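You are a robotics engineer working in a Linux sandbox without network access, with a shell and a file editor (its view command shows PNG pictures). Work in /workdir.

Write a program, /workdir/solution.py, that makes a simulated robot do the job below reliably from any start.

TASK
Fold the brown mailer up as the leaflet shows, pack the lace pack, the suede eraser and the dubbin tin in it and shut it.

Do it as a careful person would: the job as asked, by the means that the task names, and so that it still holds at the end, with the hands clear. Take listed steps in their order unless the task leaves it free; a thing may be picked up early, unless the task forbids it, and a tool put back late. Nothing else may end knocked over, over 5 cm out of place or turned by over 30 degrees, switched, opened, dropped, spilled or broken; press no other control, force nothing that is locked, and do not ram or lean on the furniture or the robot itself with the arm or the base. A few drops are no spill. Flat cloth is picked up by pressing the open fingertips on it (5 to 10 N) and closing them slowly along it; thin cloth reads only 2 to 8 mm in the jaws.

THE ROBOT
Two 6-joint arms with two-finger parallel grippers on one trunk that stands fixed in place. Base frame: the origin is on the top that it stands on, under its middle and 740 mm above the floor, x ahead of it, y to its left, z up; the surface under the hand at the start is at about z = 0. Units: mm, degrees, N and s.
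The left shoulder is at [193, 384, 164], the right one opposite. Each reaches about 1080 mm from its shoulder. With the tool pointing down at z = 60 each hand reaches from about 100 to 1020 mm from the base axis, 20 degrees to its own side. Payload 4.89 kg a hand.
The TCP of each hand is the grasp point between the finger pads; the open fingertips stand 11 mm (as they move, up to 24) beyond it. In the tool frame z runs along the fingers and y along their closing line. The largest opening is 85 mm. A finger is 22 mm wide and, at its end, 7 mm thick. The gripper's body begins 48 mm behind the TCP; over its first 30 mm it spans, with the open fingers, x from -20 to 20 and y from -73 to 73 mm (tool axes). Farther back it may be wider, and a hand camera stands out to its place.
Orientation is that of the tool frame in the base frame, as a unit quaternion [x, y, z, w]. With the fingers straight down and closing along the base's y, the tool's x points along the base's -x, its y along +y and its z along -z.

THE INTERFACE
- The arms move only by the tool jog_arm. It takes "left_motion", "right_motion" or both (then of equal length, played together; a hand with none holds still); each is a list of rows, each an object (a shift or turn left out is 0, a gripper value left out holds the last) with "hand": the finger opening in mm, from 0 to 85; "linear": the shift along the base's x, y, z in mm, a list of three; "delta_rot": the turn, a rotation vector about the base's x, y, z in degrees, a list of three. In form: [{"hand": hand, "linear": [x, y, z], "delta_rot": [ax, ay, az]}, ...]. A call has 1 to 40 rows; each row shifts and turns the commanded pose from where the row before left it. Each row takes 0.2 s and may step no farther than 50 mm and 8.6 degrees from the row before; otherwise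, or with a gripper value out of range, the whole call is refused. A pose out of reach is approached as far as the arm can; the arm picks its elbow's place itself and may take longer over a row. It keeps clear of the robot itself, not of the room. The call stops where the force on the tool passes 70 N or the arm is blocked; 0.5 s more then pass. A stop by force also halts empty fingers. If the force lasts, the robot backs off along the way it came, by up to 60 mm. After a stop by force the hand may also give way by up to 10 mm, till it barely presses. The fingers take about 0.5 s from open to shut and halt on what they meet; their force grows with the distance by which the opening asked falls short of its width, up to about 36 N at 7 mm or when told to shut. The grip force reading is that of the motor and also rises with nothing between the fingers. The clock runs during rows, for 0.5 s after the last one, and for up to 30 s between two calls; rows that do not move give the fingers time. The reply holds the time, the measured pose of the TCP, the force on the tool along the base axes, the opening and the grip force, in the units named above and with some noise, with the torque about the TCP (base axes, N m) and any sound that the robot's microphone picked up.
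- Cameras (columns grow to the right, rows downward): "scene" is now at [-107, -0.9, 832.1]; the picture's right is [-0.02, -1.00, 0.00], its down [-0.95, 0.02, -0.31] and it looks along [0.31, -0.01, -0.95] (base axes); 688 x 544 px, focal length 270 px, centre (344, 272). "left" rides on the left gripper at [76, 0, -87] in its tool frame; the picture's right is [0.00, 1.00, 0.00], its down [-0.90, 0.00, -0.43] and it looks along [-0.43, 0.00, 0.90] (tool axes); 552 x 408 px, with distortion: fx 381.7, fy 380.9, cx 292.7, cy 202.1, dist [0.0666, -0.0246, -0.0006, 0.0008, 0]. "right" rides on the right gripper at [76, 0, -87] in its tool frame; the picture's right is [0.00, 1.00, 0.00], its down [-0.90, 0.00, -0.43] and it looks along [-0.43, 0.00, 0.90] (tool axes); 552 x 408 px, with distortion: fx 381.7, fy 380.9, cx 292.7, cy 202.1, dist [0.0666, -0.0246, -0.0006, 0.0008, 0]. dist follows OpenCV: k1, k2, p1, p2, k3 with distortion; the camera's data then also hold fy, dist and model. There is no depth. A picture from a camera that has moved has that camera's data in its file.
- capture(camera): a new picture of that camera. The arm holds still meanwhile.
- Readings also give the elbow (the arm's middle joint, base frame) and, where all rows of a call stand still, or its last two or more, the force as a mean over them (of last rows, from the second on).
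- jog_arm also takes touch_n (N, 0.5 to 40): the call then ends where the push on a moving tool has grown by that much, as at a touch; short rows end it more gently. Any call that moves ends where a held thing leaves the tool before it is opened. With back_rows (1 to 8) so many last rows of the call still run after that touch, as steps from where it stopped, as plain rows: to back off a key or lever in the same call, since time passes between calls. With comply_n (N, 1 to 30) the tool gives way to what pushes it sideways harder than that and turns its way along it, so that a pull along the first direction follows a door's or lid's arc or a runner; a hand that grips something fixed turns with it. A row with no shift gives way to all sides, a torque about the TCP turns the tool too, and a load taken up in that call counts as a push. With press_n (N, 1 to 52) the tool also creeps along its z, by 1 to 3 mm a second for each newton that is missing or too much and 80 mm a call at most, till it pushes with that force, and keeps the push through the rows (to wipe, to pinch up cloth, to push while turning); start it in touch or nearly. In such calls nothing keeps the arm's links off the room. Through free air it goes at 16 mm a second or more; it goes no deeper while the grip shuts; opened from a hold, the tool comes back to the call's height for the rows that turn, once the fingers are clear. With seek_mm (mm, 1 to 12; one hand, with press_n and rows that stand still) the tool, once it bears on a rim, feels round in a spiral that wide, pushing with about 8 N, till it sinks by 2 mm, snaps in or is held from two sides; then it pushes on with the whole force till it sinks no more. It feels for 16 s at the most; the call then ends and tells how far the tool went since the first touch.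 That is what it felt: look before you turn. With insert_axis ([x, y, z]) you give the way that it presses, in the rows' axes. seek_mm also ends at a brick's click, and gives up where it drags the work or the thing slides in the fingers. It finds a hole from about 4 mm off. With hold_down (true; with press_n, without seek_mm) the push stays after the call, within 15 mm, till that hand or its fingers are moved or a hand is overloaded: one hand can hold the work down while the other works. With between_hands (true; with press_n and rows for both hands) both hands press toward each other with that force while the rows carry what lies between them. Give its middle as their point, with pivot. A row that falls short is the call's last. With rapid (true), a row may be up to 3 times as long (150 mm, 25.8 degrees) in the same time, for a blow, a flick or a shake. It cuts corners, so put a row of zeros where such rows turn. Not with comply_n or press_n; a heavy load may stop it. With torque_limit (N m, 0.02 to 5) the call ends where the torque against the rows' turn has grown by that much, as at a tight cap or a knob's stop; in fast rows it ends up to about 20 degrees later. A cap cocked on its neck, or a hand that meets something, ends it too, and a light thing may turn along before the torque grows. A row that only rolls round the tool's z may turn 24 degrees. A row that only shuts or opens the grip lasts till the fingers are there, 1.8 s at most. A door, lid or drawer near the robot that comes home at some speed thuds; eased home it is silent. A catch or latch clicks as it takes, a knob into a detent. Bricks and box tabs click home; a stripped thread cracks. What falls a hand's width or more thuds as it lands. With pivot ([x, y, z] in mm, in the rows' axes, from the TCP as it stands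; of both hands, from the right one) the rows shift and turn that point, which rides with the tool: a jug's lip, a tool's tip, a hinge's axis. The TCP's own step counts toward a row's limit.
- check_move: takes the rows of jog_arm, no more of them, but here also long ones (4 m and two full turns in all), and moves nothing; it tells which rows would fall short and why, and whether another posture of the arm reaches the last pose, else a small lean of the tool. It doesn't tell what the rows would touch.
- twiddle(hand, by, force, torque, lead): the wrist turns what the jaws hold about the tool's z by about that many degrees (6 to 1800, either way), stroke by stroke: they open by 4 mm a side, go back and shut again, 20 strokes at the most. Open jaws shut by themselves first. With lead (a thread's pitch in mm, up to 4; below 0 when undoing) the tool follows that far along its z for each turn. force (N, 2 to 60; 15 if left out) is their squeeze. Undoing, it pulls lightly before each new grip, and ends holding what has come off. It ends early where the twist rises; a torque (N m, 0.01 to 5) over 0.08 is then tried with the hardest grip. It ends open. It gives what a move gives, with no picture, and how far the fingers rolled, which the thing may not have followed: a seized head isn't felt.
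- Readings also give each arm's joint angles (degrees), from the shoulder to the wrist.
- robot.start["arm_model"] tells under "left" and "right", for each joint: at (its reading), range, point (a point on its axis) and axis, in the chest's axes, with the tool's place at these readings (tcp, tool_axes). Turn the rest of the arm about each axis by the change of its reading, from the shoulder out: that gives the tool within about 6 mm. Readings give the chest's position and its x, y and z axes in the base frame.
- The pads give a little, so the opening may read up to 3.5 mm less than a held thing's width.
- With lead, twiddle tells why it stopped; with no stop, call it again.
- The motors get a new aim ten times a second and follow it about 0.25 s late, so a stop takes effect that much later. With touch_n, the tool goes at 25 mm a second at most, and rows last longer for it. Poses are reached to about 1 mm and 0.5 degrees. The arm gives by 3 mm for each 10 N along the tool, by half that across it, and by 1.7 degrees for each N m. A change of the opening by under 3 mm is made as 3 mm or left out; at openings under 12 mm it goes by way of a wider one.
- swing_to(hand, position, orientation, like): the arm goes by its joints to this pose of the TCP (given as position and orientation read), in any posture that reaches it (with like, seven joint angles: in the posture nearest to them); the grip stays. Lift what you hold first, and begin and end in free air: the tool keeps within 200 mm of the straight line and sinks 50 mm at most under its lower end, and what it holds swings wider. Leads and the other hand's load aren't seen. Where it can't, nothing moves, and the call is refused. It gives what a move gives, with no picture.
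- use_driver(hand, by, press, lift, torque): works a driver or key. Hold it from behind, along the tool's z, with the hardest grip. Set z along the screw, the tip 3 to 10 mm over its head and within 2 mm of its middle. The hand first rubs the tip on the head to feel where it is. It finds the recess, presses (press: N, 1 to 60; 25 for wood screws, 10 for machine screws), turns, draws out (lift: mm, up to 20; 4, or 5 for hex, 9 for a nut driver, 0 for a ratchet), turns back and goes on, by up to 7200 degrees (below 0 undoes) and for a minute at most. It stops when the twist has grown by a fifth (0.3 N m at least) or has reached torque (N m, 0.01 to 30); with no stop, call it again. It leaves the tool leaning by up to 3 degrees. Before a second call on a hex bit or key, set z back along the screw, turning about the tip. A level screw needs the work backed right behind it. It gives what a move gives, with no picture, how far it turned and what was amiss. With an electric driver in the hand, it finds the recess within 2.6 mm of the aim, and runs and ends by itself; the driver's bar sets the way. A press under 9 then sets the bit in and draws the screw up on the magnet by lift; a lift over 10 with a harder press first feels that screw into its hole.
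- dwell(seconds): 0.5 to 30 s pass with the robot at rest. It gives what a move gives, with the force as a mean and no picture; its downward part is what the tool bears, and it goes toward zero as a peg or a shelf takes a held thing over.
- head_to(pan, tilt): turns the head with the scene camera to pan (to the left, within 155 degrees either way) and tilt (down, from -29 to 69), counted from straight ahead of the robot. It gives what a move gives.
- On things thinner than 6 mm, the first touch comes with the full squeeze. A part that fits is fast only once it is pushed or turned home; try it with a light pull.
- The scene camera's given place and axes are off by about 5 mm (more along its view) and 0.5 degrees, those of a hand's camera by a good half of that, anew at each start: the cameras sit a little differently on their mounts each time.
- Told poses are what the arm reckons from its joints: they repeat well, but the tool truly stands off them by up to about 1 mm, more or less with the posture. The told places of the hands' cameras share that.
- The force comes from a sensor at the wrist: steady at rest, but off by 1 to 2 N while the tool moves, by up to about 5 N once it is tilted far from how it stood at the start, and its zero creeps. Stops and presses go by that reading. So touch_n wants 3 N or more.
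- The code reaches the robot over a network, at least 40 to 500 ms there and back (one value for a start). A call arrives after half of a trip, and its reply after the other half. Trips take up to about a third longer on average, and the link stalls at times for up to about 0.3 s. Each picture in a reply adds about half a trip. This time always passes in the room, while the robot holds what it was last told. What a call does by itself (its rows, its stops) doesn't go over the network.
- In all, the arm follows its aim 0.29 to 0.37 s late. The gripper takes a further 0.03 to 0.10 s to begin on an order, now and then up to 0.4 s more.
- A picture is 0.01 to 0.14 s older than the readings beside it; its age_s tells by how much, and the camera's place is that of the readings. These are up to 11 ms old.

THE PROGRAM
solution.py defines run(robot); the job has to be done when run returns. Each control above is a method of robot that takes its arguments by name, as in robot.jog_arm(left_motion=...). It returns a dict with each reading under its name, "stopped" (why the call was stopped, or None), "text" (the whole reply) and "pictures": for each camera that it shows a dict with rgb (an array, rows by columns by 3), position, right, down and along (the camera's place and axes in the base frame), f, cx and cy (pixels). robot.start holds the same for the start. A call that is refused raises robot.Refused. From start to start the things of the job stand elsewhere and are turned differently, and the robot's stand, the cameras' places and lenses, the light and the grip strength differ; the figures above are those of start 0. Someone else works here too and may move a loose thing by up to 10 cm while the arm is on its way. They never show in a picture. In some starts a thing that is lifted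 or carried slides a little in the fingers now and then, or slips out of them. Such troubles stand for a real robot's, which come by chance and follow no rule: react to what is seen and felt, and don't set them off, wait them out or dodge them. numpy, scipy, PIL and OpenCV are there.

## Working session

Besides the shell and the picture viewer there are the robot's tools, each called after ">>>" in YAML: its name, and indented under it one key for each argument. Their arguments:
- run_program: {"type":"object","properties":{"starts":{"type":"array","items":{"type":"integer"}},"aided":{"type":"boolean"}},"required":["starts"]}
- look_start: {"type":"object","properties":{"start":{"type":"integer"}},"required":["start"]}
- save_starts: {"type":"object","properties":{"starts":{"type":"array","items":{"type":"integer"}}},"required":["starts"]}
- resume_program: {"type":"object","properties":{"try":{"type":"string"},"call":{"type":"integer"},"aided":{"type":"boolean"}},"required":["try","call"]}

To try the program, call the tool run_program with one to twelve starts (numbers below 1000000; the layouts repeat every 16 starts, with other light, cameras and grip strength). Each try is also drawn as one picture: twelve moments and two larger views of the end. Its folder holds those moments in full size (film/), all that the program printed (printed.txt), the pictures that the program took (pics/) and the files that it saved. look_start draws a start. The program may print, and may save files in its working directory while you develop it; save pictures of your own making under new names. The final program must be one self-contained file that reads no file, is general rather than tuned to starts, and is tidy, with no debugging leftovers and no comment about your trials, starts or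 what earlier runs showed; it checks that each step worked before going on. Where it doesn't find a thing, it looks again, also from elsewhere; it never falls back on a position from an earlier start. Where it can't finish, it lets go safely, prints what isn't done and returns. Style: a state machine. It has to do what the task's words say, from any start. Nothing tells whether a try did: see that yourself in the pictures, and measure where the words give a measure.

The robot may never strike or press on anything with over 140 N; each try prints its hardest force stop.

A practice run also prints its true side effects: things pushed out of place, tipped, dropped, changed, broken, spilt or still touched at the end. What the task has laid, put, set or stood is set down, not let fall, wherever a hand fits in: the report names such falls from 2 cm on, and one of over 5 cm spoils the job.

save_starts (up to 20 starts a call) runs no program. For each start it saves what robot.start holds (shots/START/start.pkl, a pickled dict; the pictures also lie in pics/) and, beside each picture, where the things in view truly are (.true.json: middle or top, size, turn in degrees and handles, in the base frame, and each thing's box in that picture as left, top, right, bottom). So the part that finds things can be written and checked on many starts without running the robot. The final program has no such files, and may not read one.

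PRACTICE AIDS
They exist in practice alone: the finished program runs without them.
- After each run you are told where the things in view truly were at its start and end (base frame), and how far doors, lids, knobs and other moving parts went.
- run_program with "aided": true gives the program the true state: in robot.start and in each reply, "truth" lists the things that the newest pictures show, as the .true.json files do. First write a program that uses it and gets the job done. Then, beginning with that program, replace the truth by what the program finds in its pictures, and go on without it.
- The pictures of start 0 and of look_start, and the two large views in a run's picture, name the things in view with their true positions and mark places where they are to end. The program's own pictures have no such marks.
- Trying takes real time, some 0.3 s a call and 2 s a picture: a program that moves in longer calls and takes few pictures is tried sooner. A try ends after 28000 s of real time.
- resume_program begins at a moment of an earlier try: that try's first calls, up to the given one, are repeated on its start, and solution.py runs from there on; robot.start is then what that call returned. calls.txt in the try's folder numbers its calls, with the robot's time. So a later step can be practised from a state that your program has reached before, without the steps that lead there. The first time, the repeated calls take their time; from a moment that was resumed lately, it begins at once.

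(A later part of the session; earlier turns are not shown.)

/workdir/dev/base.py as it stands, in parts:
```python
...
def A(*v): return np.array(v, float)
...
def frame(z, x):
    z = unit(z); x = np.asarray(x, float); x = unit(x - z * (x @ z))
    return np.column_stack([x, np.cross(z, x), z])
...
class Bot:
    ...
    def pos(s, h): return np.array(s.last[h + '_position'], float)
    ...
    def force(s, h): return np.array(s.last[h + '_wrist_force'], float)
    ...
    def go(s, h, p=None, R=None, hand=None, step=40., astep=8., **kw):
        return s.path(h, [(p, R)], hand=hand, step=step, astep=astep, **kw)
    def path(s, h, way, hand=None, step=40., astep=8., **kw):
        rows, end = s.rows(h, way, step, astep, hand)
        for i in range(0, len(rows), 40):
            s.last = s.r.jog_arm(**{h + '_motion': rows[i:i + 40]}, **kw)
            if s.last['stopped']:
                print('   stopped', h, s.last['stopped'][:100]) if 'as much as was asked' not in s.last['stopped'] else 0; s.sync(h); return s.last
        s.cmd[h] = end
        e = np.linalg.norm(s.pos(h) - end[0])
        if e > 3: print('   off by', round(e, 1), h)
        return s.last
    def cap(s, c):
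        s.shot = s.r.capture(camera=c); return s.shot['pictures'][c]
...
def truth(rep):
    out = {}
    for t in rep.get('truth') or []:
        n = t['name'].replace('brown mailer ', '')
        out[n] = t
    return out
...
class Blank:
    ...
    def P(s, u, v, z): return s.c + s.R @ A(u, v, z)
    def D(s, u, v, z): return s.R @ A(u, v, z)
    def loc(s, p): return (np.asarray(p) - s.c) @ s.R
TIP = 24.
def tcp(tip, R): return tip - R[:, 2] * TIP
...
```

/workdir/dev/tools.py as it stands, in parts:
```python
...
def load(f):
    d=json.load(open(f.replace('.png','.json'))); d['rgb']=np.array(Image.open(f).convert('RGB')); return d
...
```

>>> run_program:
  starts: [0]
  aided: true

```text
start 0: the program ran to its end; ended at 45 s after 33 calls; force stops 0; side effects: kit box is still touched; kit box left inner is still touched; picture: runs/007_start0/film.png
truly, at the start (base frame, mm): brown mailer middle [152.0, -126.0, 2.0], turned -92.0 degrees; lace pack middle [188.0, 274.0, 12.0], turned -89.0 degrees; brown mailer inside top [156.0, -126.0, 3.0], turned -92.0 degrees; suede eraser middle [132.0, 271.0, 12.0], turned -84.0 degrees; dubbin tin middle [64.0, 267.0, 13.0], turned -87.0 degrees; mailer leaflet middle [542.0, -4.0, 133.0], turned -85.0 degrees; brown mailer left lid wing middle [332.0, -29.0, 2.0], turned to 0.0 degrees (shut 90.0, open 0.0); brown mailer left back ear middle [244.0, -22.0, 2.0], turned to 0.0 degrees (shut 90.0, open 0.0); orange t-shirt middle [351.0, 300.0, 30.0], its own corners (two of the hem, then the upper outer ends) [[274.0, 321.0, 2.0], [340.0, 271.0, 4.0], [339.0, 214.0, 1.0], [296.0, 389.0, 1.0]], the middle of its top edge [450.0, 275.0, 9.0], 18% lying open; brown mailer tuck flap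 middle [412.0, -137.0, 2.0], turned to -0.0 degrees (shut 90.0, open 0.0); brown mailer lid middle [329.0, -133.0, 2.0], turned to -0.0 degrees (shut 90.0, open 0.0); brown mailer left inner wall middle [161.0, 81.0, 2.0], turned to 0.0 degrees (shut 90.0, open 0.0); brown mailer left wall top middle [159.0, 41.0, 2.0], turned to 0.0 degrees (shut 90.0, open 0.0); brown mailer left outer wall middle [158.0, 0.0, 2.0], turned to -0.0 degrees (shut 90.0, open 0.0); brown mailer back wall middle [241.0, -129.0, 2.0], turned to -0.0 degrees (shut 90.0, open 0.0); door middle [664.0, 950.0, 259.0], turned to 0.0 degrees (shut 0.0, open 100.0)
truly, at the end (base frame, mm): brown mailer middle [152.0, -125.0, 2.0], turned -92.0 degrees; lace pack middle [188.0, 274.0, 12.0], turned -89.0 degrees; brown mailer inside top [156.0, -126.0, 3.0], turned -92.0 degrees; suede eraser middle [132.0, 271.0, 12.0], turned -84.0 degrees; dubbin tin middle [64.0, 267.0, 13.0], turned -87.0 degrees; brown mailer left inner wall middle [161.0, 80.0, 13.0], turned to 3.9 degrees (shut 90.0, open 0.0); brown mailer back wall middle [242.0, -129.0, 2.0], turned to 0.0 degrees (shut 90.0, open 0.0); brown mailer front wall middle [64.0, -122.0, 2.0], turned to 0.0 degrees (shut 90.0, open 0.0); brown mailer left wall top middle [160.0, 41.0, 6.0], turned to 4.1 degrees (shut 90.0, open 0.0); brown mailer right outer wall middle [147.0, -251.0, 2.0], turned to 0.0 degrees (shut 90.0, open 0.0); brown mailer left outer wall middle [158.0, 0.0, 3.0], turned to 2.9 degrees (shut 90.0, open 0.0); brown mailer right front ear middle [60.0, -229.0, 2.0], turned to 0.0 degrees (shut 90.0, open 0.0); brown mailer left back ear middle [245.0, -22.0, 2.0], turned to 0.0 degrees (shut 90.0, open 0.0);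 brown mailer left front ear middle [70.0, -14.0, 2.0], turned to 0.0 degrees (shut 90.0, open 0.0); goods tray middle [120.0, 270.0, 6.0], turned -87.0 degrees; brown mailer lid middle [329.0, -133.0, 2.0], turned to -0.0 degrees (shut 90.0, open 0.0)
truly, parts that move: brown mailer left lid wing turns from 90 (shut) to 0 (open) degrees: 0 at the start, 0 to 0 on the way, 0 at the end; brown mailer left back ear turns from 90 (shut) to 0 (open) degrees: 0 at the start, 0 to 0 on the way, 0 at the end; brown mailer tuck flap turns from 90 (shut) to 0 (open) degrees: -0 at the start, -0 to -0 on the way, -0 at the end; brown mailer lid turns from 90 (shut) to 0 (open) degrees: -0 at the start, -0 to -0 on the way, -0 at the end; brown mailer left inner wall turns from 90 (shut) to 0 (open) degrees: 0 at the start, 0 to 3.9 on the way, 3.9 at the end; brown mailer left wall top turns from 90 (shut) to 0 (open) degrees: 0 at the start, 0 to 4.1 on the way, 4.1 at the end; brown mailer left outer wall turns from 90 (shut) to 0 (open) degrees: -0 at the start, -0 to 2.9 on the way, 2.9 at the end; brown mailer back wall turns from 90 (shut) to 0 (open) degrees: -0 at the start, -0 to -0 on the way, 0 at the end
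ves': 'turns', 'axis': [-1.0, 0.04, 0.0], 'pivot': [145.0, -289.0, 2.0], 'now': 0.0, 'shut_open': [90.0, 0.0]}, {'name': 'brown mailer left wall top', 'centre': [159.0, 41.0, 2.0], 'moves': 'turns', 'axis': [1.0, -0.04, 0.0], 'pivot': [159.0, 38.0, 2.0], 'now': 0.0, 'shut_open': [90.0, 0.0]}, {'name': 'brown mailer lid', 'centre': [329.0, -133.0, 2.0], 'moves': 'turns', 'axis': [-0.04, -1.0, 0.0], 'pivot': [279.0, -131.0, 2.0], 'now': -0.0, 'shut_open': [90.0, 0.0]}], 'pictures': {}}
[ 153.2 -126.9   26.9] [0.5 0.4 1.4]
[ 153.2 -126.8   26.5] [-2.6 -3.6 19.7] M[152.0, -126.0, 2.0] y-92.0 t0 | BW=0, FW=0, LBE=0, LFE=0, LOW=0, LWT=-0, L=0, RBE=0, RFE=0, ROW=0, RWT=-0
[188.6 133.7  25.7] [ 0.  -0.5  0. ]
[-255.6   25.3   25.3] [-0.4  0.8  0.4] [-2.7 -3.6 20.4]
[-255.6   25.3   25.3] [-0.5 -0.6  0.5] [ 3.7 -2.6 20.4]
0 [-255.5   25.3   25.4] [-3.3 -0.   1.1] [ 3.9 -2.7 20.5] M[152.0, -125.0, 2.0] y-92.0 t0 | BW=0, FW=0, LBE=0, LFE=0, LIW=-0, LLW=-0, LOW=0, LWT=-0, L=-0, RFE=0, RLW=0, ROW=0
1 [-255.4   25.    27.3] [-3.   0.3 -0.2] [ 4.  -2.4 20.4] M[152.0, -125.0, 2.0] y-92.0 t0 | BW=0, FW=0, LBE=0, LFE=0, LIW=0, LLW=0, LOW=0, LWT=0, L=-0, RFE=0, RLW=0, ROW=0
2 [-255.7   25.1   29.6] [-3.2  0.2 -0.1] [ 3.6 -2.4 20.4] M[152.0, -125.0, 2.0] y-92.0 t0 | BW=0, FW=0, LBE=0, LFE=0, LIW=1, LLW=0, LOW=1, LWT=1, L=-0, RFE=0, RLW=-0, ROW=0
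3 [-255.3   25.3   32.1] [-2.5  0.5 -0.2] [ 3.5 -2.8 20.3] M[152.0, -125.0, 2.0] y-92.0 t0 | BW=0, FW=0, LBE=0, LFE=0, LIW=1, LLW=0, LOW=1, LWT=1, L=-0, RFE=0, RLW=-0, ROW=0
4 [-255.3   25.    34.6] [-2.2  0.6  0.2] [ 3.3 -2.5 20.5] M[152.0, -125.0, 2.0] y-92.0 t0 | BW=0, FW=0, LBE=0, LFE=0, LIW=1, LLW=0, LOW=2, LWT=2, L=-0, RFE=0, RLW=-0, ROW=0
5 [-255.    25.2   36.9] [-2.9  0.5 -0.2] [ 3.6 -2.8 20.3] M[152.0, -125.0, 2.0] y-92.0 t0 | BW=0, FW=0, LBE=0, LFE=0, LIW=2, LLW=0, LOW=2, LWT=2, L=-0, RFE=0, RLW=-0, ROW=0
6 [-255.    25.3   39.2] [-2.6  0.2  0.2] [ 3.6 -2.4 20.4] M[152.0, -125.0, 2.0] y-92.0 t0 | BW=0, FW=0, LBE=0, LFE=0, LIW=2, LLW=0, LOW=3, LWT=3, L=-0, RFE=0, RLW=-0, ROW=0
7 [-254.5   25.3   41.7] [-2.8 -0.1  0.3] [ 3.5 -2.4 20.3] M[152.0, -125.0, 2.0] y-92.0 t0 | BW=0, FW=0, LBE=0, LFE=0, LIW=3, LLW=0, LOW=3, LWT=3, L=-0, RFE=0, RLW=-0, ROW=0
8 [-253.8   25.1   44. ] [-3.1  0.1  0. ] [ 3.6 -2.3 20.3] M[152.0, -125.0, 2.0] y-92.0 t0 | BW=0, FW=0, LBE=0, LFE=0, LIW=4, LLW=0, LOW=3, LWT=4, L=-0, RFE=0, RLW=-0, ROW=0
M[152.0, -125.0, 2.0] y-92.0 t0 | BW=0, FW=0, LBE=0, LFE=0, LIW=4, LOW=3, LWT=4, L=-0, RFE=0, RLW=-0, ROW=0
```

```bash
cd /workdir; head -c 900 runs/007_start0/printed.txt; echo; python3 -c "
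import pickle, numpy as np
for s in (0,1):
    d=pickle.load(open(f'shots/{s}/start.pkl','rb'))
    print(d['arm_model']['right']['at'], d['arm_model']['right']['point'])
"; which gcc g++ cc clang; python3 -c "import numba" ; python3 -c "import matplotlib; print(matplotlib.__version__)"
```

```text
{'stopped': None, 'text': "right hand would fall short: row 8, 9 (row 8: the arm would meet the robot's body; short by 7.0 mm and 2.0 degrees; no clear posture reaches the last pose from here; it does with the tool turned by [-1.0, -14.0, -4.0] degrees about the base axes)", 'right hand would fall short': "row 8, 9 (row 8: the arm would meet the robot's body; short by 7.0 mm and 2.0 degrees; no clear posture reaches the last pose from here; it does with the tool turned by [-1.0, -14.0, -4.0] degrees about the base axes)", 'truth': [{'name': 'brown mailer', 'centre': [152.0, -126.0, 2.0], 'size': [176.0, 103.0, 3.0], 'yaw': -92.0, 'tilt': 0, 'foot_top_z': [0.0, 3.0]}, {'name': 'lace pack', 'centre': [188.0, 274.0, 12.0], 'size': [90.0, 32.0, 17.0], 'yaw': -89.0, 'tilt': 0, 'foot_top_z': [4.0, 21.0]}, {'name': 'brown mailer inside', 'top': [156.0, -126.0, 3.0], 'size': [132.0, 76.0], 'yaw'
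[42.92, 10.46, 0.0, 86.69, 97.14, 90.0, 42.93] [[60.0, -420.0, 0.0], [-34.0, -318.9, 0.0], [-34.0, -318.9, 0.0], [111.7, -362.3, 418.0], [396.5, -97.4, 369.2], [310.1, -4.4, 369.2], [383.3, 63.6, 269.2]]
[32.54, 12.35, 0.0, 87.5, 99.84, 89.98, 32.57] [[60.0, -420.0, 0.0], [-14.2, -303.7, 0.0], [-14.2, -303.7, 0.0], [132.9, -365.2, 415.2], [458.5, -157.4, 348.1], [390.2, -50.4, 348.1], [474.4, 3.4, 248.1]]which: no gcc in (/usr/local/sbin:/usr/local/bin:/usr/sbin:/usr/bin:/sbin:/bin)
which: no g++ in (/usr/local/sbin:/usr/local/bin:/usr/sbin:/usr/bin:/sbin:/bin)
which: no cc in (/usr/local/sbin:/usr/local/bin:/usr/sbin:/usr/bin:/sbin:/bin)
which: no clang in (/usr/local/sbin:/usr/local/bin:/usr/sbin:/usr/bin:/sbin:/bin)
Traceback (most recent call last):
  File "<string>", line 1, in <module>
    import numba
ModuleNotFoundError: No module named 'numba'
Traceback (most recent call last):
  File "<string>", line 1, in <module>
    import matplotlib; print(matplotlib.__version__)
    ^^^^^^^^^^^^^^^^^
ModuleNotFoundError: No module named 'matplotlib'
```

```bash
cd /workdir; tail -4 runs/007_start0/calls.txt
cat > dev/p4.py <<'EOF'
def run(robot):
    b = Bot(robot)
    B = Blank((153.5, -127), -92.2)
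    o = -B.U
    def pose(s, z, eps):   # leading lower corner of the fingertip at distance s outward, height z
        e = np.radians(eps); back = np.cos(e) * o + np.sin(e) * B.Z
        R = frame(-back, np.sin(e) * o - np.cos(e) * B.Z)
        return B.c + o * s + B.Z * z + B.V * 15 + R[:, 0] * 11 - R[:, 2] * TIP, R
    def log(tag, dw=0.5):
        b.last = robot.dwell(seconds=dw)
        T = truth(b.last)
        print(tag, b.force('left') @ B.R, [T[n]['now'] if n in T else None for n in ('left outer wall', 'left wall top', 'left inner wall')], T.get('brown mailer', {}).get('centre'))
    b.cap('scene')
    for ph in range(10, 66, 5):
        R_ = 156 - 0.16 * ph; a = np.radians(ph)
        b.go('left', *pose(88 + R_ * np.cos(a), R_ * np.sin(a) - 0.5, 90), step=5)
        log(ph)
    b.cap('scene')
    for s, z, e in [(140, 110, 70), (125, 85, 50), (115, 65, 45), (100, 62, 45), (90, 62, 45), (130, 50, 45), (90, 62, 45), (80, 62, 45), (75, 62, 45), (130, 50, 45)]:
        b.go('left', *pose(s, z, e), step=8, astep=4)
        log((s, z, e))
        if s == 130:
            log('wait', 3); log('wait', 10)
    b.cap('left'); b.cap('scene')
EOF
cat dev/base.py dev/p4.py > solution.py
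```

```text
30 43.2 s jog_arm
31 44.3 s dwell
32 44.4 s capture
33 44.5 s capture
```

>>> resume_program:
  try: "007_start0"
  call: 31
  aided: true

```text
start 0: the program ran to its end; ended at 129 s after 52 calls; force stops 0; side effects: kit box is still touched; picture: runs/008_start0/film.png
truly, at the start (base frame, mm): brown mailer middle [152.0, -126.0, 2.0], turned -92.0 degrees; lace pack middle [188.0, 274.0, 12.0], turned -89.0 degrees; brown mailer inside top [156.0, -126.0, 3.0], turned -92.0 degrees; suede eraser middle [132.0, 271.0, 12.0], turned -84.0 degrees; dubbin tin middle [64.0, 267.0, 13.0], turned -87.0 degrees; mailer leaflet middle [542.0, -4.0, 133.0], turned -85.0 degrees; brown mailer left lid wing middle [332.0, -29.0, 2.0], turned to 0.0 degrees (shut 90.0, open 0.0); brown mailer left back ear middle [244.0, -22.0, 2.0], turned to 0.0 degrees (shut 90.0, open 0.0); orange t-shirt middle [351.0, 300.0, 30.0], its own corners (two of the hem, then the upper outer ends) [[274.0, 321.0, 2.0], [340.0, 271.0, 4.0], [339.0, 214.0, 1.0], [296.0, 389.0, 1.0]], the middle of its top edge [450.0, 275.0, 9.0], 18% lying open; brown mailer tuck flap middle [412.0, -137.0, 2.0], turned to -0.0 degrees (shut 90.0, open 0.0); brown mailer lid middle [329.0, -133.0, 2.0], turned to -0.0 degrees (shut 90.0, open 0.0); brown mailer left inner wall middle [161.0, 81.0, 2.0], turned to 0.0 degrees (shut 90.0, open 0.0); brown mailer left wall top middle [159.0, 41.0, 2.0], turned to 0.0 degrees (shut 90.0, open 0.0); brown mailer left outer wall middle [158.0, 0.0, 2.0], turned to -0.0 degrees (shut 90.0, open 0.0); brown mailer back wall middle [241.0, -129.0, 2.0], turned to -0.0 degrees (shut 90.0, open 0.0); door middle [664.0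, 950.0, 259.0], turned to 0.0 degrees (shut 0.0, open 100.0)
truly, at the end (base frame, mm): brown mailer middle [153.0, -125.0, 2.0], turned -92.0 degrees; brown mailer inside top [157.0, -125.0, 3.0], turned -92.0 degrees; suede eraser middle [132.0, 271.0, 12.0], turned -84.0 degrees; dubbin tin middle [64.0, 267.0, 13.0], turned -87.0 degrees; brown mailer left outer wall middle [158.0, 1.0, 2.0], turned to 0.0 degrees (shut 90.0, open 0.0); brown mailer left wall top middle [160.0, 42.0, 2.0], turned to -0.1 degrees (shut 90.0, open 0.0); brown mailer back wall middle [242.0, -129.0, 2.0], turned to 0.0 degrees (shut 90.0, open 0.0); brown mailer front wall middle [64.0, -121.0, 2.0], turned to 0.0 degrees (shut 90.0, open 0.0); brown mailer left inner wall middle [162.0, 82.0, 2.0], turned to 0.1 degrees (shut 90.0, open 0.0); brown mailer left back ear middle [245.0, -21.0, 2.0], turned to 0.0 degrees (shut 90.0, open 0.0); brown mailer right outer wall middle [147.0, -251.0, 2.0], turned to 0.0 degrees (shut 90.0, open 0.0); brown mailer left front ear middle [70.0, -13.0, 2.0], turned to 0.0 degrees (shut 90.0, open 0.0); brown mailer right back ear middle [236.0, -236.0, 2.0], turned to 0.0 degrees (shut 90.0, open 0.0); brown mailer right front ear middle [61.0, -229.0, 2.0], turned to 0.0 degrees (shut 90.0, open 0.0); brown mailer lid middle [329.0, -133.0, 2.0], turned to -0.0 degrees (shut 90.0, open 0.0); brown mailer left lid wing middle [333.0, -28.0, 2.0], turned to -0.0 degrees (shut 90.0, open 0.0)
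truly, parts that move: brown mailer left lid wing turns from 90 (shut) to 0 (open) degrees: 0 at the start, 0 to 0 on the way, -0 at the end; brown mailer left back ear turns from 90 (shut) to 0 (open) degrees: 0 at the start, 0 to 0 on the way, 0 at the end; brown mailer tuck flap turns from 90 (shut) to 0 (open) degrees: -0 at the start, -0 to -0 on the way, -0 at the end; brown mailer lid turns from 90 (shut) to 0 (open) degrees: -0 at the start, -0 to -0 on the way, -0 at the end; brown mailer left inner wall turns from 90 (shut) to 0 (open) degrees: 0 at the start, 0 to 3.9 on the way, 0.1 at the end; brown mailer left wall top turns from 90 (shut) to 0 (open) degrees: 0 at the start, -0.1 to 4.1 on the way, -0.1 at the end; brown mailer left outer wall turns from 90 (shut) to 0 (open) degrees: -0 at the start, -0 to 2.9 on the way, 0 at the end; brown mailer back wall turns from 90 (shut) to 0 (open) degrees: -0 at the start, -0 to -0 on the way, 0 at the end
10 [ 0.5 -0.6 -0.1] [0.0, -0.1, 0.1] [152.0, -125.0, 2.0]
15 [ 0.2 -0.4 -0.1] [0.0, -0.1, 0.1] [152.0, -125.0, 2.0]
20 [-0.1 -0.3 -0.4] [0.0, -0.1, 0.1] [152.0, -125.0, 2.0]
25 [ 0.2 -0.1  0. ] [0.0, -0.1, 0.1] [153.0, -125.0, 2.0]
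30 [-0.1  0.2 -0.2] [0.0, -0.1, 0.1] [153.0, -125.0, 2.0]
35 [ 0.  -0.4  0. ] [0.0, -0.1, 0.1] [153.0, -125.0, 2.0]
40 [-0.6 -0.2  0.4] [0.0, -0.1, 0.1] [153.0, -125.0, 2.0]
45 [-0.2 -0.   0. ] [0.0, -0.1, 0.1] [153.0, -125.0, 2.0]
50 [ 0.1  0.1 -0.2] [0.0, -0.1, 0.1] [153.0, -125.0, 2.0]
55 [ 0.  -0.3 -0.3] [0.0, -0.1, 0.1] [153.0, -125.0, 2.0]
60 [ 0.1 -0.3  0.4] [0.0, -0.1, 0.1] [153.0, -125.0, 2.0]
65 [0.1 0.  0. ] [0.0, -0.1, 0.1] [153.0, -125.0, 2.0]
(140, 110, 70) [ 1.3 -0.2 -0.1] [0.0, -0.1, 0.1] [153.0, -125.0, 2.0]
(125, 85, 50) [2.3 0.7 0. ] [0.0, -0.1, 0.1] [153.0, -125.0, 2.0]
   off by 10.6 left
(115, 65, 45) [2.2 0.3 0.3] [0.0, -0.1, 0.1] [153.0, -125.0, 2.0]
   off by 10.4 left
(100, 62, 45) [ 2.   0.6 -0.1] [0.0, -0.1, 0.1] [153.0, -125.0, 2.0]
   off by 10.4 left
(90, 62, 45) [ 2.1  0.6 -0.4] [0.0, -0.1, 0.1] [153.0, -125.0, 2.0]
   off by 22.2 left
(130, 50, 45) [ 2.1  0.7 -0.1] [0.0, -0.1, 0.1] [153.0, -125.0, 2.0]
wait [ 2.1  0.7 -0.1] [0.0, -0.1, 0.1] [153.0, -125.0, 2.0]
wait [ 2.1  0.7 -0.1] [0.0, -0.1, 0.1] [153.0, -125.0, 2.0]
   off by 22.1 left
(90, 62, 45) [2.3 0.6 0. ] [0.0, -0.1, 0.1] [153.0, -125.0, 2.0]
   off by 22.3 left
(80, 62, 45) [2.2 0.6 0.1] [0.0, -0.1, 0.1] [153.0, -125.0, 2.0]
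   off by 22.5 left
(75, 62, 45) [ 1.9  0.8 -0.1] [0.0, -0.1, 0.1] [153.0, -125.0, 2.0]
   off by 22.1 left
(130, 50, 45) [2.5 0.9 0.1] [0.0, -0.1, 0.1] [153.0, -125.0, 2.0]
wait [2.6 0.8 0.1] [0.0, -0.1, 0.1] [153.0, -125.0, 2.0]
wait [2.5 0.9 0.3] [0.0, -0.1, 0.1] [153.0, -125.0, 2.0]
```

```bash
cd /workdir; sed -i "s/if e > 3: print('   off by', round(e, 1), h)/if e > 4: print('   off by', round(e, 1), h); s.sync(h)/" dev/base.py
python3 - <<'EOF'
s=open('/workdir/dev/p4.py').read()
s=s.replace("B.V * 15","B.V * 25.1").replace("R_ = 156 - 0.16 * ph","R_ = 156.5 - 0.08 * ph").replace("R_ * np.sin(a) - 0.5","R_ * np.sin(a) + 0.5")
s=s.replace("[(140, 110, 70), (125, 85, 50), (115, 65, 45), (100, 62, 45), (90, 62, 45), (130, 50, 45), (90, 62, 45), (80, 62, 45), (75, 62, 45), (130, 50, 45)]",
"[(135, 140, 90), (110, 135, 90), (90, 130, 90), (180, 170, 90), (260, 170, 90)]").replace("if s == 130","if s == 260")
open('/workdir/dev/p4.py','w').write(s)
EOF
cat dev/base.py dev/p4.py > solution.py
```

```text
(no output)
```

>>> resume_program:
  try: "007_start0"
  call: 31
  aided: true

```text
start 0: the program ran to its end; ended at 104 s after 40 calls; force stops 0; side effects: kit box is still touched; picture: runs/009_start0/film.png
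truly, at the start (base frame, mm): brown mailer middle [152.0, -126.0, 2.0], turned -92.0 degrees; lace pack middle [188.0, 274.0, 12.0], turned -89.0 degrees; brown mailer inside top [156.0, -126.0, 3.0], turned -92.0 degrees; suede eraser middle [132.0, 271.0, 12.0], turned -84.0 degrees; dubbin tin middle [64.0, 267.0, 13.0], turned -87.0 degrees; mailer leaflet middle [542.0, -4.0, 133.0], turned -85.0 degrees; brown mailer left lid wing middle [332.0, -29.0, 2.0], turned to 0.0 degrees (shut 90.0, open 0.0); brown mailer left back ear middle [244.0, -22.0, 2.0], turned to 0.0 degrees (shut 90.0, open 0.0); orange t-shirt middle [351.0, 300.0, 30.0], its own corners (two of the hem, then the upper outer ends) [[274.0, 321.0, 2.0], [340.0, 271.0, 4.0], [339.0, 214.0, 1.0], [296.0, 389.0, 1.0]], the middle of its top edge [450.0, 275.0, 9.0], 18% lying open; brown mailer tuck flap middle [412.0, -137.0, 2.0], turned to -0.0 degrees (shut 90.0, open 0.0); brown mailer lid middle [329.0, -133.0, 2.0], turned to -0.0 degrees (shut 90.0, open 0.0); brown mailer left inner wall middle [161.0, 81.0, 2.0], turned to 0.0 degrees (shut 90.0, open 0.0); brown mailer left wall top middle [159.0, 41.0, 2.0], turned to 0.0 degrees (shut 90.0, open 0.0); brown mailer left outer wall middle [158.0, 0.0, 2.0], turned to -0.0 degrees (shut 90.0, open 0.0); brown mailer back wall middle [241.0, -129.0, 2.0], turned to -0.0 degrees (shut 90.0, open 0.0); door middle [664.0, 950.0, 259.0], turned to 0.0 degrees (shut 0.0, open 100.0)
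truly, at the end (base frame, mm): brown mailer middle [153.0, -125.0, 2.0], turned -93.0 degrees; lace pack middle [188.0, 274.0, 12.0], turned -89.0 degrees; brown mailer inside top [157.0, -125.0, 3.0], turned -93.0 degrees; suede eraser middle [132.0, 271.0, 12.0], turned -84.0 degrees; dubbin tin middle [64.0, 267.0, 13.0], turned -87.0 degrees; brown mailer back wall middle [242.0, -129.0, 2.0], turned to 0.0 degrees (shut 90.0, open 0.0); brown mailer front wall middle [64.0, -121.0, 2.0], turned to 0.0 degrees (shut 90.0, open 0.0); brown mailer right outer wall middle [147.0, -251.0, 2.0], turned to 0.0 degrees (shut 90.0, open 0.0); brown mailer left outer wall middle [158.0, 1.0, 2.0], turned to 0.6 degrees (shut 90.0, open 0.0); brown mailer right front ear middle [61.0, -229.0, 2.0], turned to 0.0 degrees (shut 90.0, open 0.0); brown mailer left back ear middle [245.0, -21.0, 2.0], turned to 0.0 degrees (shut 90.0, open 0.0); brown mailer left front ear middle [70.0, -13.0, 2.0], turned to 0.0 degrees (shut 90.0, open 0.0); brown mailer left wall top middle [160.0, 42.0, 2.0], turned to -0.5 degrees (shut 90.0, open 0.0); brown mailer lid middle [329.0, -133.0, 2.0], turned to -0.0 degrees (shut 90.0, open 0.0); brown mailer left inner wall middle [162.0, 82.0, 2.0], turned to -0.6 degrees (shut 90.0, open 0.0); brown mailer right lid wing middle [323.0, -237.0, 2.0], turned to -0.0 degrees (shut 90.0, open 0.0)
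truly, parts that move: brown mailer left lid wing turns from 90 (shut) to 0 (open) degrees: 0 at the start, 0 to 0 on the way, 0 at the end; brown mailer left back ear turns from 90 (shut) to 0 (open) degrees: 0 at the start, 0 to 0 on the way, 0 at the end; brown mailer tuck flap turns from 90 (shut) to 0 (open) degrees: -0 at the start, -0 to -0 on the way, -0 at the end; brown mailer lid turns from 90 (shut) to 0 (open) degrees: -0 at the start, -0 to -0 on the way, -0 at the end; brown mailer left inner wall turns from 90 (shut) to 0 (open) degrees: 0 at the start, -0.6 to 7 on the way, -0.6 at the end; brown mailer left wall top turns from 90 (shut) to 0 (open) degrees: 0 at the start, -0.6 to 7.4 on the way, -0.5 at the end; brown mailer left outer wall turns from 90 (shut) to 0 (open) degrees: -0 at the start, -0 to 7.5 on the way, 0.6 at the end; brown mailer back wall turns from 90 (shut) to 0 (open) degrees: -0 at the start, -0 to -0 on the way, 0 at the end
10 [-2.9  0.4  0.1] [4.6, 5.4, 5.1] [152.0, -125.0, 2.0]
15 [-1.9 -0.7 -0.1] [7.5, 7.4, 7.0] [152.0, -125.0, 2.0]
20 [-0.1 -0.4  0.2] [0.6, -0.6, -0.6] [152.0, -125.0, 2.0]
25 [ 0.2  0.1 -0.3] [0.6, -0.6, -0.6] [153.0, -125.0, 2.0]
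30 [ 0.1 -0.2 -0.3] [0.6, -0.6, -0.6] [153.0, -125.0, 2.0]
35 [ 0.3 -0.4 -0.3] [0.6, -0.6, -0.6] [153.0, -125.0, 2.0]
40 [-0.2 -0.4  0.1] [0.6, -0.6, -0.6] [153.0, -125.0, 2.0]
45 [ 0.2 -0.4 -0.4] [0.6, -0.6, -0.6] [153.0, -125.0, 2.0]
50 [-0.2  0.1 -0.3] [0.6, -0.6, -0.6] [153.0, -125.0, 2.0]
55 [ 0.1 -0.1  0.5] [0.6, -0.6, -0.6] [153.0, -125.0, 2.0]
60 [ 0.5 -0.3 -0.1] [0.6, -0.6, -0.6] [153.0, -125.0, 2.0]
65 [-0.1 -0.2 -0.2] [0.6, -0.6, -0.6] [153.0, -125.0, 2.0]
(135, 140, 90) [-0.2 -0.2  0.4] [0.6, -0.6, -0.6] [153.0, -125.0, 2.0]
(110, 135, 90) [0.2 0.2 0.3] [0.6, -0.6, -0.6] [153.0, -125.0, 2.0]
(90, 130, 90) [ 0.2 -0.2  0.2] [0.6, -0.6, -0.6] [153.0, -125.0, 2.0]
(180, 170, 90) [ 0.8 -0.2 -0.4] [0.6, -0.6, -0.6] [153.0, -125.0, 2.0]
(260, 170, 90) [ 0.3 -0.9  0.2] [0.6, -0.6, -0.6] [153.0, -125.0, 2.0]
wait [ 0.4 -0.9  0. ] [0.6, -0.5, -0.6] [153.0, -125.0, 2.0]
wait [ 0.3 -1.   0.2] [0.6, -0.5, -0.6] [153.0, -125.0, 2.0]
```

```bash
cd /workdir; python3 - <<'EOF'
s=open('/workdir/dev/p4.py').read()
s=s.replace("R_ = 156.5 - 0.08 * ph","R_ = 157.5 - 0.25 * ph").replace("R_ * np.sin(a) + 0.5","R_ * np.sin(a) + 0.0")
s=s.replace("[(135, 140, 90), (110, 135, 90), (90, 130, 90), (180, 170, 90), (260, 170, 90)]","[(135, 126, 90), (120, 126, 90), (180, 126, 90), (260, 170, 90)]")
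open('/workdir/dev/p4.py','w').write(s)
EOF
cat dev/base.py dev/p4.py > solution.py
```

```text
(no output)
```

>>> resume_program:
  try: "007_start0"
  call: 31
  aided: true

```text
start 0: the program ran to its end; ended at 100 s after 38 calls; force stops 0; side effects: kit box is still touched; picture: runs/010_start0/film.png
truly, at the start (base frame, mm): brown mailer middle [152.0, -126.0, 2.0], turned -92.0 degrees; lace pack middle [188.0, 274.0, 12.0], turned -89.0 degrees; brown mailer inside top [156.0, -126.0, 3.0], turned -92.0 degrees; suede eraser middle [132.0, 271.0, 12.0], turned -84.0 degrees; dubbin tin middle [64.0, 267.0, 13.0], turned -87.0 degrees; mailer leaflet middle [542.0, -4.0, 133.0], turned -85.0 degrees; brown mailer left lid wing middle [332.0, -29.0, 2.0], turned to 0.0 degrees (shut 90.0, open 0.0); brown mailer left back ear middle [244.0, -22.0, 2.0], turned to 0.0 degrees (shut 90.0, open 0.0); orange t-shirt middle [351.0, 300.0, 30.0], its own corners (two of the hem, then the upper outer ends) [[274.0, 321.0, 2.0], [340.0, 271.0, 4.0], [339.0, 214.0, 1.0], [296.0, 389.0, 1.0]], the middle of its top edge [450.0, 275.0, 9.0], 18% lying open; brown mailer tuck flap middle [412.0, -137.0, 2.0], turned to -0.0 degrees (shut 90.0, open 0.0); brown mailer lid middle [329.0, -133.0, 2.0], turned to -0.0 degrees (shut 90.0, open 0.0); brown mailer left inner wall middle [161.0, 81.0, 2.0], turned to 0.0 degrees (shut 90.0, open 0.0); brown mailer left wall top middle [159.0, 41.0, 2.0], turned to 0.0 degrees (shut 90.0, open 0.0); brown mailer left outer wall middle [158.0, 0.0, 2.0], turned to -0.0 degrees (shut 90.0, open 0.0); brown mailer back wall middle [241.0, -129.0, 2.0], turned to -0.0 degrees (shut 90.0, open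 0.0); door middle [664.0, 950.0, 259.0], turned to 0.0 degrees (shut 0.0, open 100.0)
truly, at the end (base frame, mm): brown mailer middle [153.0, -125.0, 2.0], turned -93.0 degrees; lace pack middle [188.0, 274.0, 12.0], turned -89.0 degrees; brown mailer inside top [157.0, -125.0, 3.0], turned -93.0 degrees; suede eraser middle [132.0, 271.0, 12.0], turned -84.0 degrees; dubbin tin middle [64.0, 267.0, 13.0], turned -87.0 degrees; brown mailer back wall middle [242.0, -129.0, 2.0], turned to 0.0 degrees (shut 90.0, open 0.0); brown mailer front wall middle [64.0, -121.0, 2.0], turned to 0.0 degrees (shut 90.0, open 0.0); brown mailer right outer wall middle [147.0, -251.0, 2.0], turned to 0.0 degrees (shut 90.0, open 0.0); brown mailer left outer wall middle [158.0, 1.0, 2.0], turned to 0.4 degrees (shut 90.0, open 0.0); brown mailer right front ear middle [61.0, -229.0, 2.0], turned to 0.0 degrees (shut 90.0, open 0.0); brown mailer left back ear middle [245.0, -21.0, 2.0], turned to 0.0 degrees (shut 90.0, open 0.0); brown mailer left front ear middle [70.0, -13.0, 2.0], turned to 0.0 degrees (shut 90.0, open 0.0); brown mailer left wall top middle [160.0, 42.0, 2.0], turned to 2.4 degrees (shut 90.0, open 0.0); brown mailer lid middle [329.0, -133.0, 2.0], turned to -0.0 degrees (shut 90.0, open 0.0); brown mailer left inner wall middle [162.0, 82.0, 3.0], turned to -1.5 degrees (shut 90.0, open 0.0); brown mailer right lid wing middle [323.0, -237.0, 2.0], turned to -0.0 degrees (shut 90.0, open 0.0)
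truly, parts that move: brown mailer left lid wing turns from 90 (shut) to 0 (open) degrees: 0 at the start, 0 to 0 on the way, 0 at the end; brown mailer left back ear turns from 90 (shut) to 0 (open) degrees: 0 at the start, 0 to 0 on the way, 0 at the end; brown mailer tuck flap turns from 90 (shut) to 0 (open) degrees: -0 at the start, -0 to -0 on the way, -0 at the end; brown mailer lid turns from 90 (shut) to 0 (open) degrees: -0 at the start, -0 to -0 on the way, -0 at the end; brown mailer left inner wall turns from 90 (shut) to 0 (open) degrees: 0 at the start, -1.6 to 14.6 on the way, -1.5 at the end; brown mailer left wall top turns from 90 (shut) to 0 (open) degrees: 0 at the start, 0 to 16.4 on the way, 2.4 at the end; brown mailer left outer wall turns from 90 (shut) to 0 (open) degrees: -0 at the start, -0 to 9.7 on the way, 0.4 at the end; brown mailer back wall turns from 90 (shut) to 0 (open) degrees: -0 at the start, -0 to -0 on the way, 0 at the end
10 [-4.9  0.2  0.7] [2.5, 7.1, 7.0] [152.0, -125.0, 2.0]
15 [-3.4 -0.3  0.4] [4.6, 10.6, 10.3] [152.0, -125.0, 2.0]
20 [-2.7 -0.   0.8] [6.9, 13.3, 12.9] [152.0, -125.0, 2.0]
25 [-2.   0.   0.7] [9.7, 16.4, 14.6] [152.0, -125.0, 2.0]
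30 [ 0.  -0.2 -0.3] [0.4, 2.3, -1.6] [153.0, -125.0, 2.0]
35 [ 0.2 -0.2  0. ] [0.4, 2.3, -1.6] [153.0, -125.0, 2.0]
40 [-0.1 -0.3  0.1] [0.4, 2.3, -1.6] [153.0, -125.0, 2.0]
45 [ 0.2 -0.8 -0.1] [0.4, 2.3, -1.6] [153.0, -125.0, 2.0]
50 [-0.3 -0.1  0. ] [0.4, 2.4, -1.6] [153.0, -125.0, 2.0]
55 [ 0.3 -0.2  0.5] [0.4, 2.4, -1.6] [153.0, -125.0, 2.0]
60 [0.2 0.  0.1] [0.4, 2.4, -1.6] [153.0, -125.0, 2.0]
65 [-0.3 -0.1 -0.2] [0.4, 2.4, -1.6] [153.0, -125.0, 2.0]
(135, 126, 90) [-0.3 -0.2 -0.1] [0.4, 2.4, -1.6] [153.0, -125.0, 2.0]
(120, 126, 90) [ 0.1 -0.3  0. ] [0.4, 2.4, -1.6] [153.0, -125.0, 2.0]
(180, 126, 90) [ 0.  -0.4 -0.2] [0.4, 2.4, -1.5] [153.0, -125.0, 2.0]
(260, 170, 90) [ 0.  -0.5 -0.1] [0.4, 2.4, -1.5] [153.0, -125.0, 2.0]
wait [ 0.  -0.5 -0.2] [0.4, 2.4, -1.5] [153.0, -125.0, 2.0]
wait [-0.1 -0.6 -0.3] [0.4, 2.4, -1.5] [153.0, -125.0, 2.0]
```

```bash
cd /workdir
cat > dev/p5.py <<'EOF'
def run(robot):
    b = Bot(robot)
    B = Blank((153.0, -126), -92.2)
    o = -B.U
    def pose(s, z, eps, v=184):   # leading lower corner of the fingertip at distance s outward, height z
        e = np.radians(eps); back = np.cos(e) * o + np.sin(e) * B.Z
        R = frame(-back, np.sin(e) * o - np.cos(e) * B.Z)
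        return B.c + o * s + B.Z * z + B.V * v + R[:, 0] * 11 - R[:, 2] * TIP, R
    def log(tag, dw=0.5):
        b.last = robot.dwell(seconds=dw)
        T = truth(b.last)
        print(tag, b.force('left') @ B.R, B.loc(b.pos('left')), [T[n]['now'] if n in T else None for n in ('left lid wing', 'lid', 'back wall')], T.get('brown mailer', {}).get('centre'))
    Rr = frame(B.D(-0.4, 0, -1), B.D(1, 0, 0))
    b.go('right', tcp(B.P(55, 184, 60), Rr), Rr, hand=0)
    b.go('left', A(300, 400, 250), pose(0, 0, 90)[1], hand=0)
    b.go('left', *pose(160, 150, 90))
    b.go('right', tcp(B.P(55, 184, 14), Rr))
    b.go('right', tcp(B.P(55, 184, -2), Rr), step=1, touch_n=4)
    b.last = robot.jog_arm(right_motion=[{}] * 6, press_n=30, hold_down=True)
    b.go('left', *pose(150, 10, 90))
    b.go('left', *pose(150, -3, 90), step=1, touch_n=3); log('table')
    z0 = b.pos('left')[2] - TIP
    b.go('left', *pose(150, z0 + 0.3, 90))
    b.cap('left')
    b.go('left', *pose(135, z0 + 0.3, 90), step=0.7, touch_n=4); log('edge')
    s0 = -B.loc(b.pos('left'))[0] - 11
    r = 65.5; sh = s0 - r
    b.go('left', *pose(s0 - 2.5, z0 + 0.3, 90)); log('pre')
    def arc(ph, rr, d=-1.3):
        a = np.radians(ph); return sh + rr * np.cos(a) - d * np.sin(a), z0 + 1.6 + rr * np.sin(a) + d * np.cos(a)
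    for ph in range(10, 61, 10):
        b.path('left', [pose(*arc(q, r - 2.5), 90) for q in (ph - 6.7, ph - 3.3, ph)]); log(ph)
    b.go('left', *pose(150, 25, 90), step=6); log('free'); log('free', 5)
    for ph in (75, 90, 105, 120, 135, 150):
        b.go('left', *pose(145, 20, 80))
        b.path('left', [pose(*arc(q, 52, -1.6), 90 if ph > 100 else 70) for q in np.arange(30, ph + 1, 7.5)]); log(ph)
        b.path('left', [pose(*arc(q, 52, -1.6), 90 if ph > 100 else 70) for q in np.arange(ph, 29, -7.5)] + [pose(145, 20, 80)]); log('free'); log('free', 5)
    log('free', 25)
    b.cap('left')
EOF
cat dev/base.py dev/p5.py > solution.py
```

```text
(no output)
```

>>> run_program:
  starts: [0]
  aided: true

```text
start 0: the program ran to its end; ended at 172 s after 68 calls; force stops 0; side effects: kit box lid is still touched; picture: runs/011_start0/film.png
truly, at the start (base frame, mm): brown mailer middle [152.0, -126.0, 2.0], turned -92.0 degrees; lace pack middle [188.0, 274.0, 12.0], turned -89.0 degrees; brown mailer inside top [156.0, -126.0, 3.0], turned -92.0 degrees; suede eraser middle [132.0, 271.0, 12.0], turned -84.0 degrees; dubbin tin middle [64.0, 267.0, 13.0], turned -87.0 degrees; mailer leaflet middle [542.0, -4.0, 133.0], turned -85.0 degrees; brown mailer left lid wing middle [332.0, -29.0, 2.0], turned to 0.0 degrees (shut 90.0, open 0.0); brown mailer left back ear middle [244.0, -22.0, 2.0], turned to 0.0 degrees (shut 90.0, open 0.0); orange t-shirt middle [351.0, 300.0, 30.0], its own corners (two of the hem, then the upper outer ends) [[274.0, 321.0, 2.0], [340.0, 271.0, 4.0], [339.0, 214.0, 1.0], [296.0, 389.0, 1.0]], the middle of its top edge [450.0, 275.0, 9.0], 18% lying open; brown mailer tuck flap middle [412.0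, -137.0, 2.0], turned to -0.0 degrees (shut 90.0, open 0.0); brown mailer lid middle [329.0, -133.0, 2.0], turned to -0.0 degrees (shut 90.0, open 0.0); brown mailer left inner wall middle [161.0, 81.0, 2.0], turned to 0.0 degrees (shut 90.0, open 0.0); brown mailer left wall top middle [159.0, 41.0, 2.0], turned to 0.0 degrees (shut 90.0, open 0.0); brown mailer left outer wall middle [158.0, 0.0, 2.0], turned to -0.0 degrees (shut 90.0, open 0.0); brown mailer back wall middle [241.0, -129.0, 2.0], turned to -0.0 degrees (shut 90.0, open 0.0); door middle [664.0, 950.0, 259.0], turned to 0.0 degrees (shut 0.0, open 100.0)
truly, at the end (base frame, mm): brown mailer middle [153.0, -124.0, 2.0], turned -92.0 degrees; lace pack middle [188.0, 274.0, 12.0], turned -89.0 degrees; brown mailer inside top [157.0, -124.0, 3.0], turned -92.0 degrees; suede eraser middle [132.0, 271.0, 12.0], turned -84.0 degrees; dubbin tin middle [64.0, 267.0, 13.0], turned -87.0 degrees; brown mailer right lid wing middle [325.0, -235.0, 2.0], turned to 0.6 degrees (shut 90.0, open 0.0); brown mailer lid middle [330.0, -131.0, 1.0], turned to 0.0 degrees (shut 90.0, open 0.0); brown mailer left lid wing middle [332.0, -51.0, 29.0], turned to 83.1 degrees (shut 90.0, open 0.0); brown mailer tuck flap middle [413.0, -134.0, 2.0], turned to 0.2 degrees (shut 90.0, open 0.0); brown mailer right back ear middle [237.0, -235.0, 2.0], turned to 0.3 degrees (shut 90.0, open 0.0); brown mailer left back ear middle [245.0, -20.0, 2.0], turned to -0.0 degrees (shut 90.0, open 0.0); brown mailer back wall middle [242.0, -128.0, 2.0], turned to -0.1 degrees (shut 90.0, open 0.0); brown mailer left wall top middle [160.0, 42.0, 2.0], turned to -0.0 degrees (shut 90.0, open 0.0); brown mailer left outer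 wall middle [158.0, 2.0, 2.0], turned to -0.1 degrees (shut 90.0, open 0.0); brown mailer left inner wall middle [161.0, 82.0, 2.0], turned to -0.0 degrees (shut 90.0, open 0.0); mailer leaflet middle [542.0, -4.0, 133.0], turned -85.0 degrees
truly, parts that move: brown mailer left lid wing turns from 90 (shut) to 0 (open) degrees: 0 at the start, -0.1 to 150.5 on the way, 83.1 at the end; brown mailer left back ear turns from 90 (shut) to 0 (open) degrees: 0 at the start, 0 to 0 on the way, -0 at the end; brown mailer tuck flap turns from 90 (shut) to 0 (open) degrees: -0 at the start, -0 to 0.2 on the way, 0.2 at the end; brown mailer lid turns from 90 (shut) to 0 (open) degrees: -0 at the start, -0 to -0 on the way, 0 at the end; brown mailer left inner wall turns from 90 (shut) to 0 (open) degrees: 0 at the start, 0 to 0 on the way, -0 at the end; brown mailer left wall top turns from 90 (shut) to 0 (open) degrees: 0 at the start, 0 to 0 on the way, -0 at the end; brown mailer left outer wall turns from 90 (shut) to 0 (open) degrees: -0 at the start, -0.1 to -0 on the way, -0.1 at the end; brown mailer back wall turns from 90 (shut) to 0 (open) degrees: -0 at the start, -0.1 to -0 on the way, -0.1 at the end
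table [0.2 0.1 1.4] [-161.   183.9   23.7] [0.0, 0.0, -0.0] [153.0, -125.0, 2.0]
edge [-0.9 -0.3  0.1] [-154.3  184.2   24.1] [0.0, 0.0, -0.0] [153.0, -125.0, 2.0]
pre [-7.2 -0.4  3.2] [-154.1  184.4   24. ] [-0.1, 0.0, -0.0] [153.0, -125.0, 2.0]
10 [-7.9 -0.8  0.4] [-153.   184.5   34.6] [8.9, 0.0, -0.1] [153.0, -125.0, 2.0]
20 [-7.8 -0.2  0.8] [-150.7  184.6   45.3] [18.6, 0.0, -0.1] [153.0, -125.0, 2.0]
30 [-7.7 -1.2  3. ] [-146.   184.6   56. ] [29.0, 0.0, -0.1] [153.0, -125.0, 2.0]
40 [-6.5  1.1  4.3] [-139.4  184.3   65.8] [39.3, 0.0, -0.1] [153.0, -125.0, 2.0]
50 [-6.9  0.7  5.9] [-131.5  184.4   74.2] [49.3, 0.0, -0.1] [153.0, -125.0, 2.0]
60 [-5.2 -1.4  5.9] [-122.1  184.4   81. ] [59.6, 0.0, -0.1] [153.0, -125.0, 2.0]
free [0.4 0.2 0.5] [-160.5  184.2   48.6] [29.1, 0.0, -0.1] [153.0, -125.0, 2.0]
free [0.2 0.1 0.2] [-160.5  184.2   48.6] [29.1, 0.0, -0.1] [153.0, -125.0, 2.0]
75 [-0.4 -0.4 -0.7] [-111.2  184.6   69.5] [74.6, 0.0, -0.1] [153.0, -125.0, 2.0]
free [1.1 0.  0.1] [-159.7  184.5   41.3] [37.7, 0.0, -0.1] [153.0, -125.0, 2.0]
free [ 1.  -0.1  0.1] [-159.7  184.5   41.4] [37.7, 0.0, -0.1] [153.0, -125.0, 2.0]
90 [-0.4  0.4  0.3] [-97.8 184.2  71.9] [90.3, 0.0, -0.1] [153.0, -125.0, 2.0]
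free [0.5 0.3 0.4] [-159.8  184.7   41.4] [46.5, 0.0, -0.1] [153.0, -125.0, 2.0]
free [0.5 0.2 0.2] [-159.8  184.7   41.4] [46.5, 0.0, -0.1] [153.0, -125.0, 2.0]
105 [-1.2 -0.7 -0.2] [-77.2 184.3  75.7] [105.0, 0.0, -0.1] [153.0, -125.0, 2.0]
free [ 0.6 -0.5  0.3] [-159.8  183.8   41.5] [55.2, 0.0, -0.1] [153.0, -125.0, 2.0]
free [ 0.7 -0.4  0.2] [-159.8  183.9   41.5] [55.2, 0.0, -0.1] [153.0, -125.0, 2.0]
120 [-0.6 -0.2  0.6] [-64.  184.3  70.6] [120.7, 0.0, -0.1] [153.0, -125.0, 2.0]
free [ 1.5 -0.1  0.1] [-159.6  183.9   41.6] [64.6, 0.0, -0.1] [153.0, -125.0, 2.0]
free [1.3 0.1 0.1] [-159.7  183.9   41.6] [64.6, 0.0, -0.1] [153.0, -125.0, 2.0]
135 [-0.2  0.2  0.9] [-52.6 184.3  62.9] [135.8, 0.0, -0.1] [153.0, -125.0, 2.0]
free [1.1 0.2 0.1] [-159.3  184.2   41.4] [73.9, 0.0, -0.1] [153.0, -125.0, 2.0]
free [1.  0.2 0.2] [-159.3  184.2   41.4] [73.9, 0.0, -0.1] [153.0, -124.0, 2.0]
150 [-0.4 -0.4  0.9] [-44.3 184.   52.7] [150.4, 0.0, -0.1] [153.0, -124.0, 2.0]
free [ 0.7 -0.3 -0.2] [-159.4  183.9   41.5] [83.2, 0.0, -0.1] [153.0, -124.0, 2.0]
free [ 0.7 -0.3 -0.3] [-159.4  183.9   41.5] [83.2, 0.0, -0.1] [153.0, -124.0, 2.0]
free [ 0.7 -0.2 -0.2] [-159.4  183.9   41.5] [83.1, 0.0, -0.1] [153.0, -124.0, 2.0]
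```

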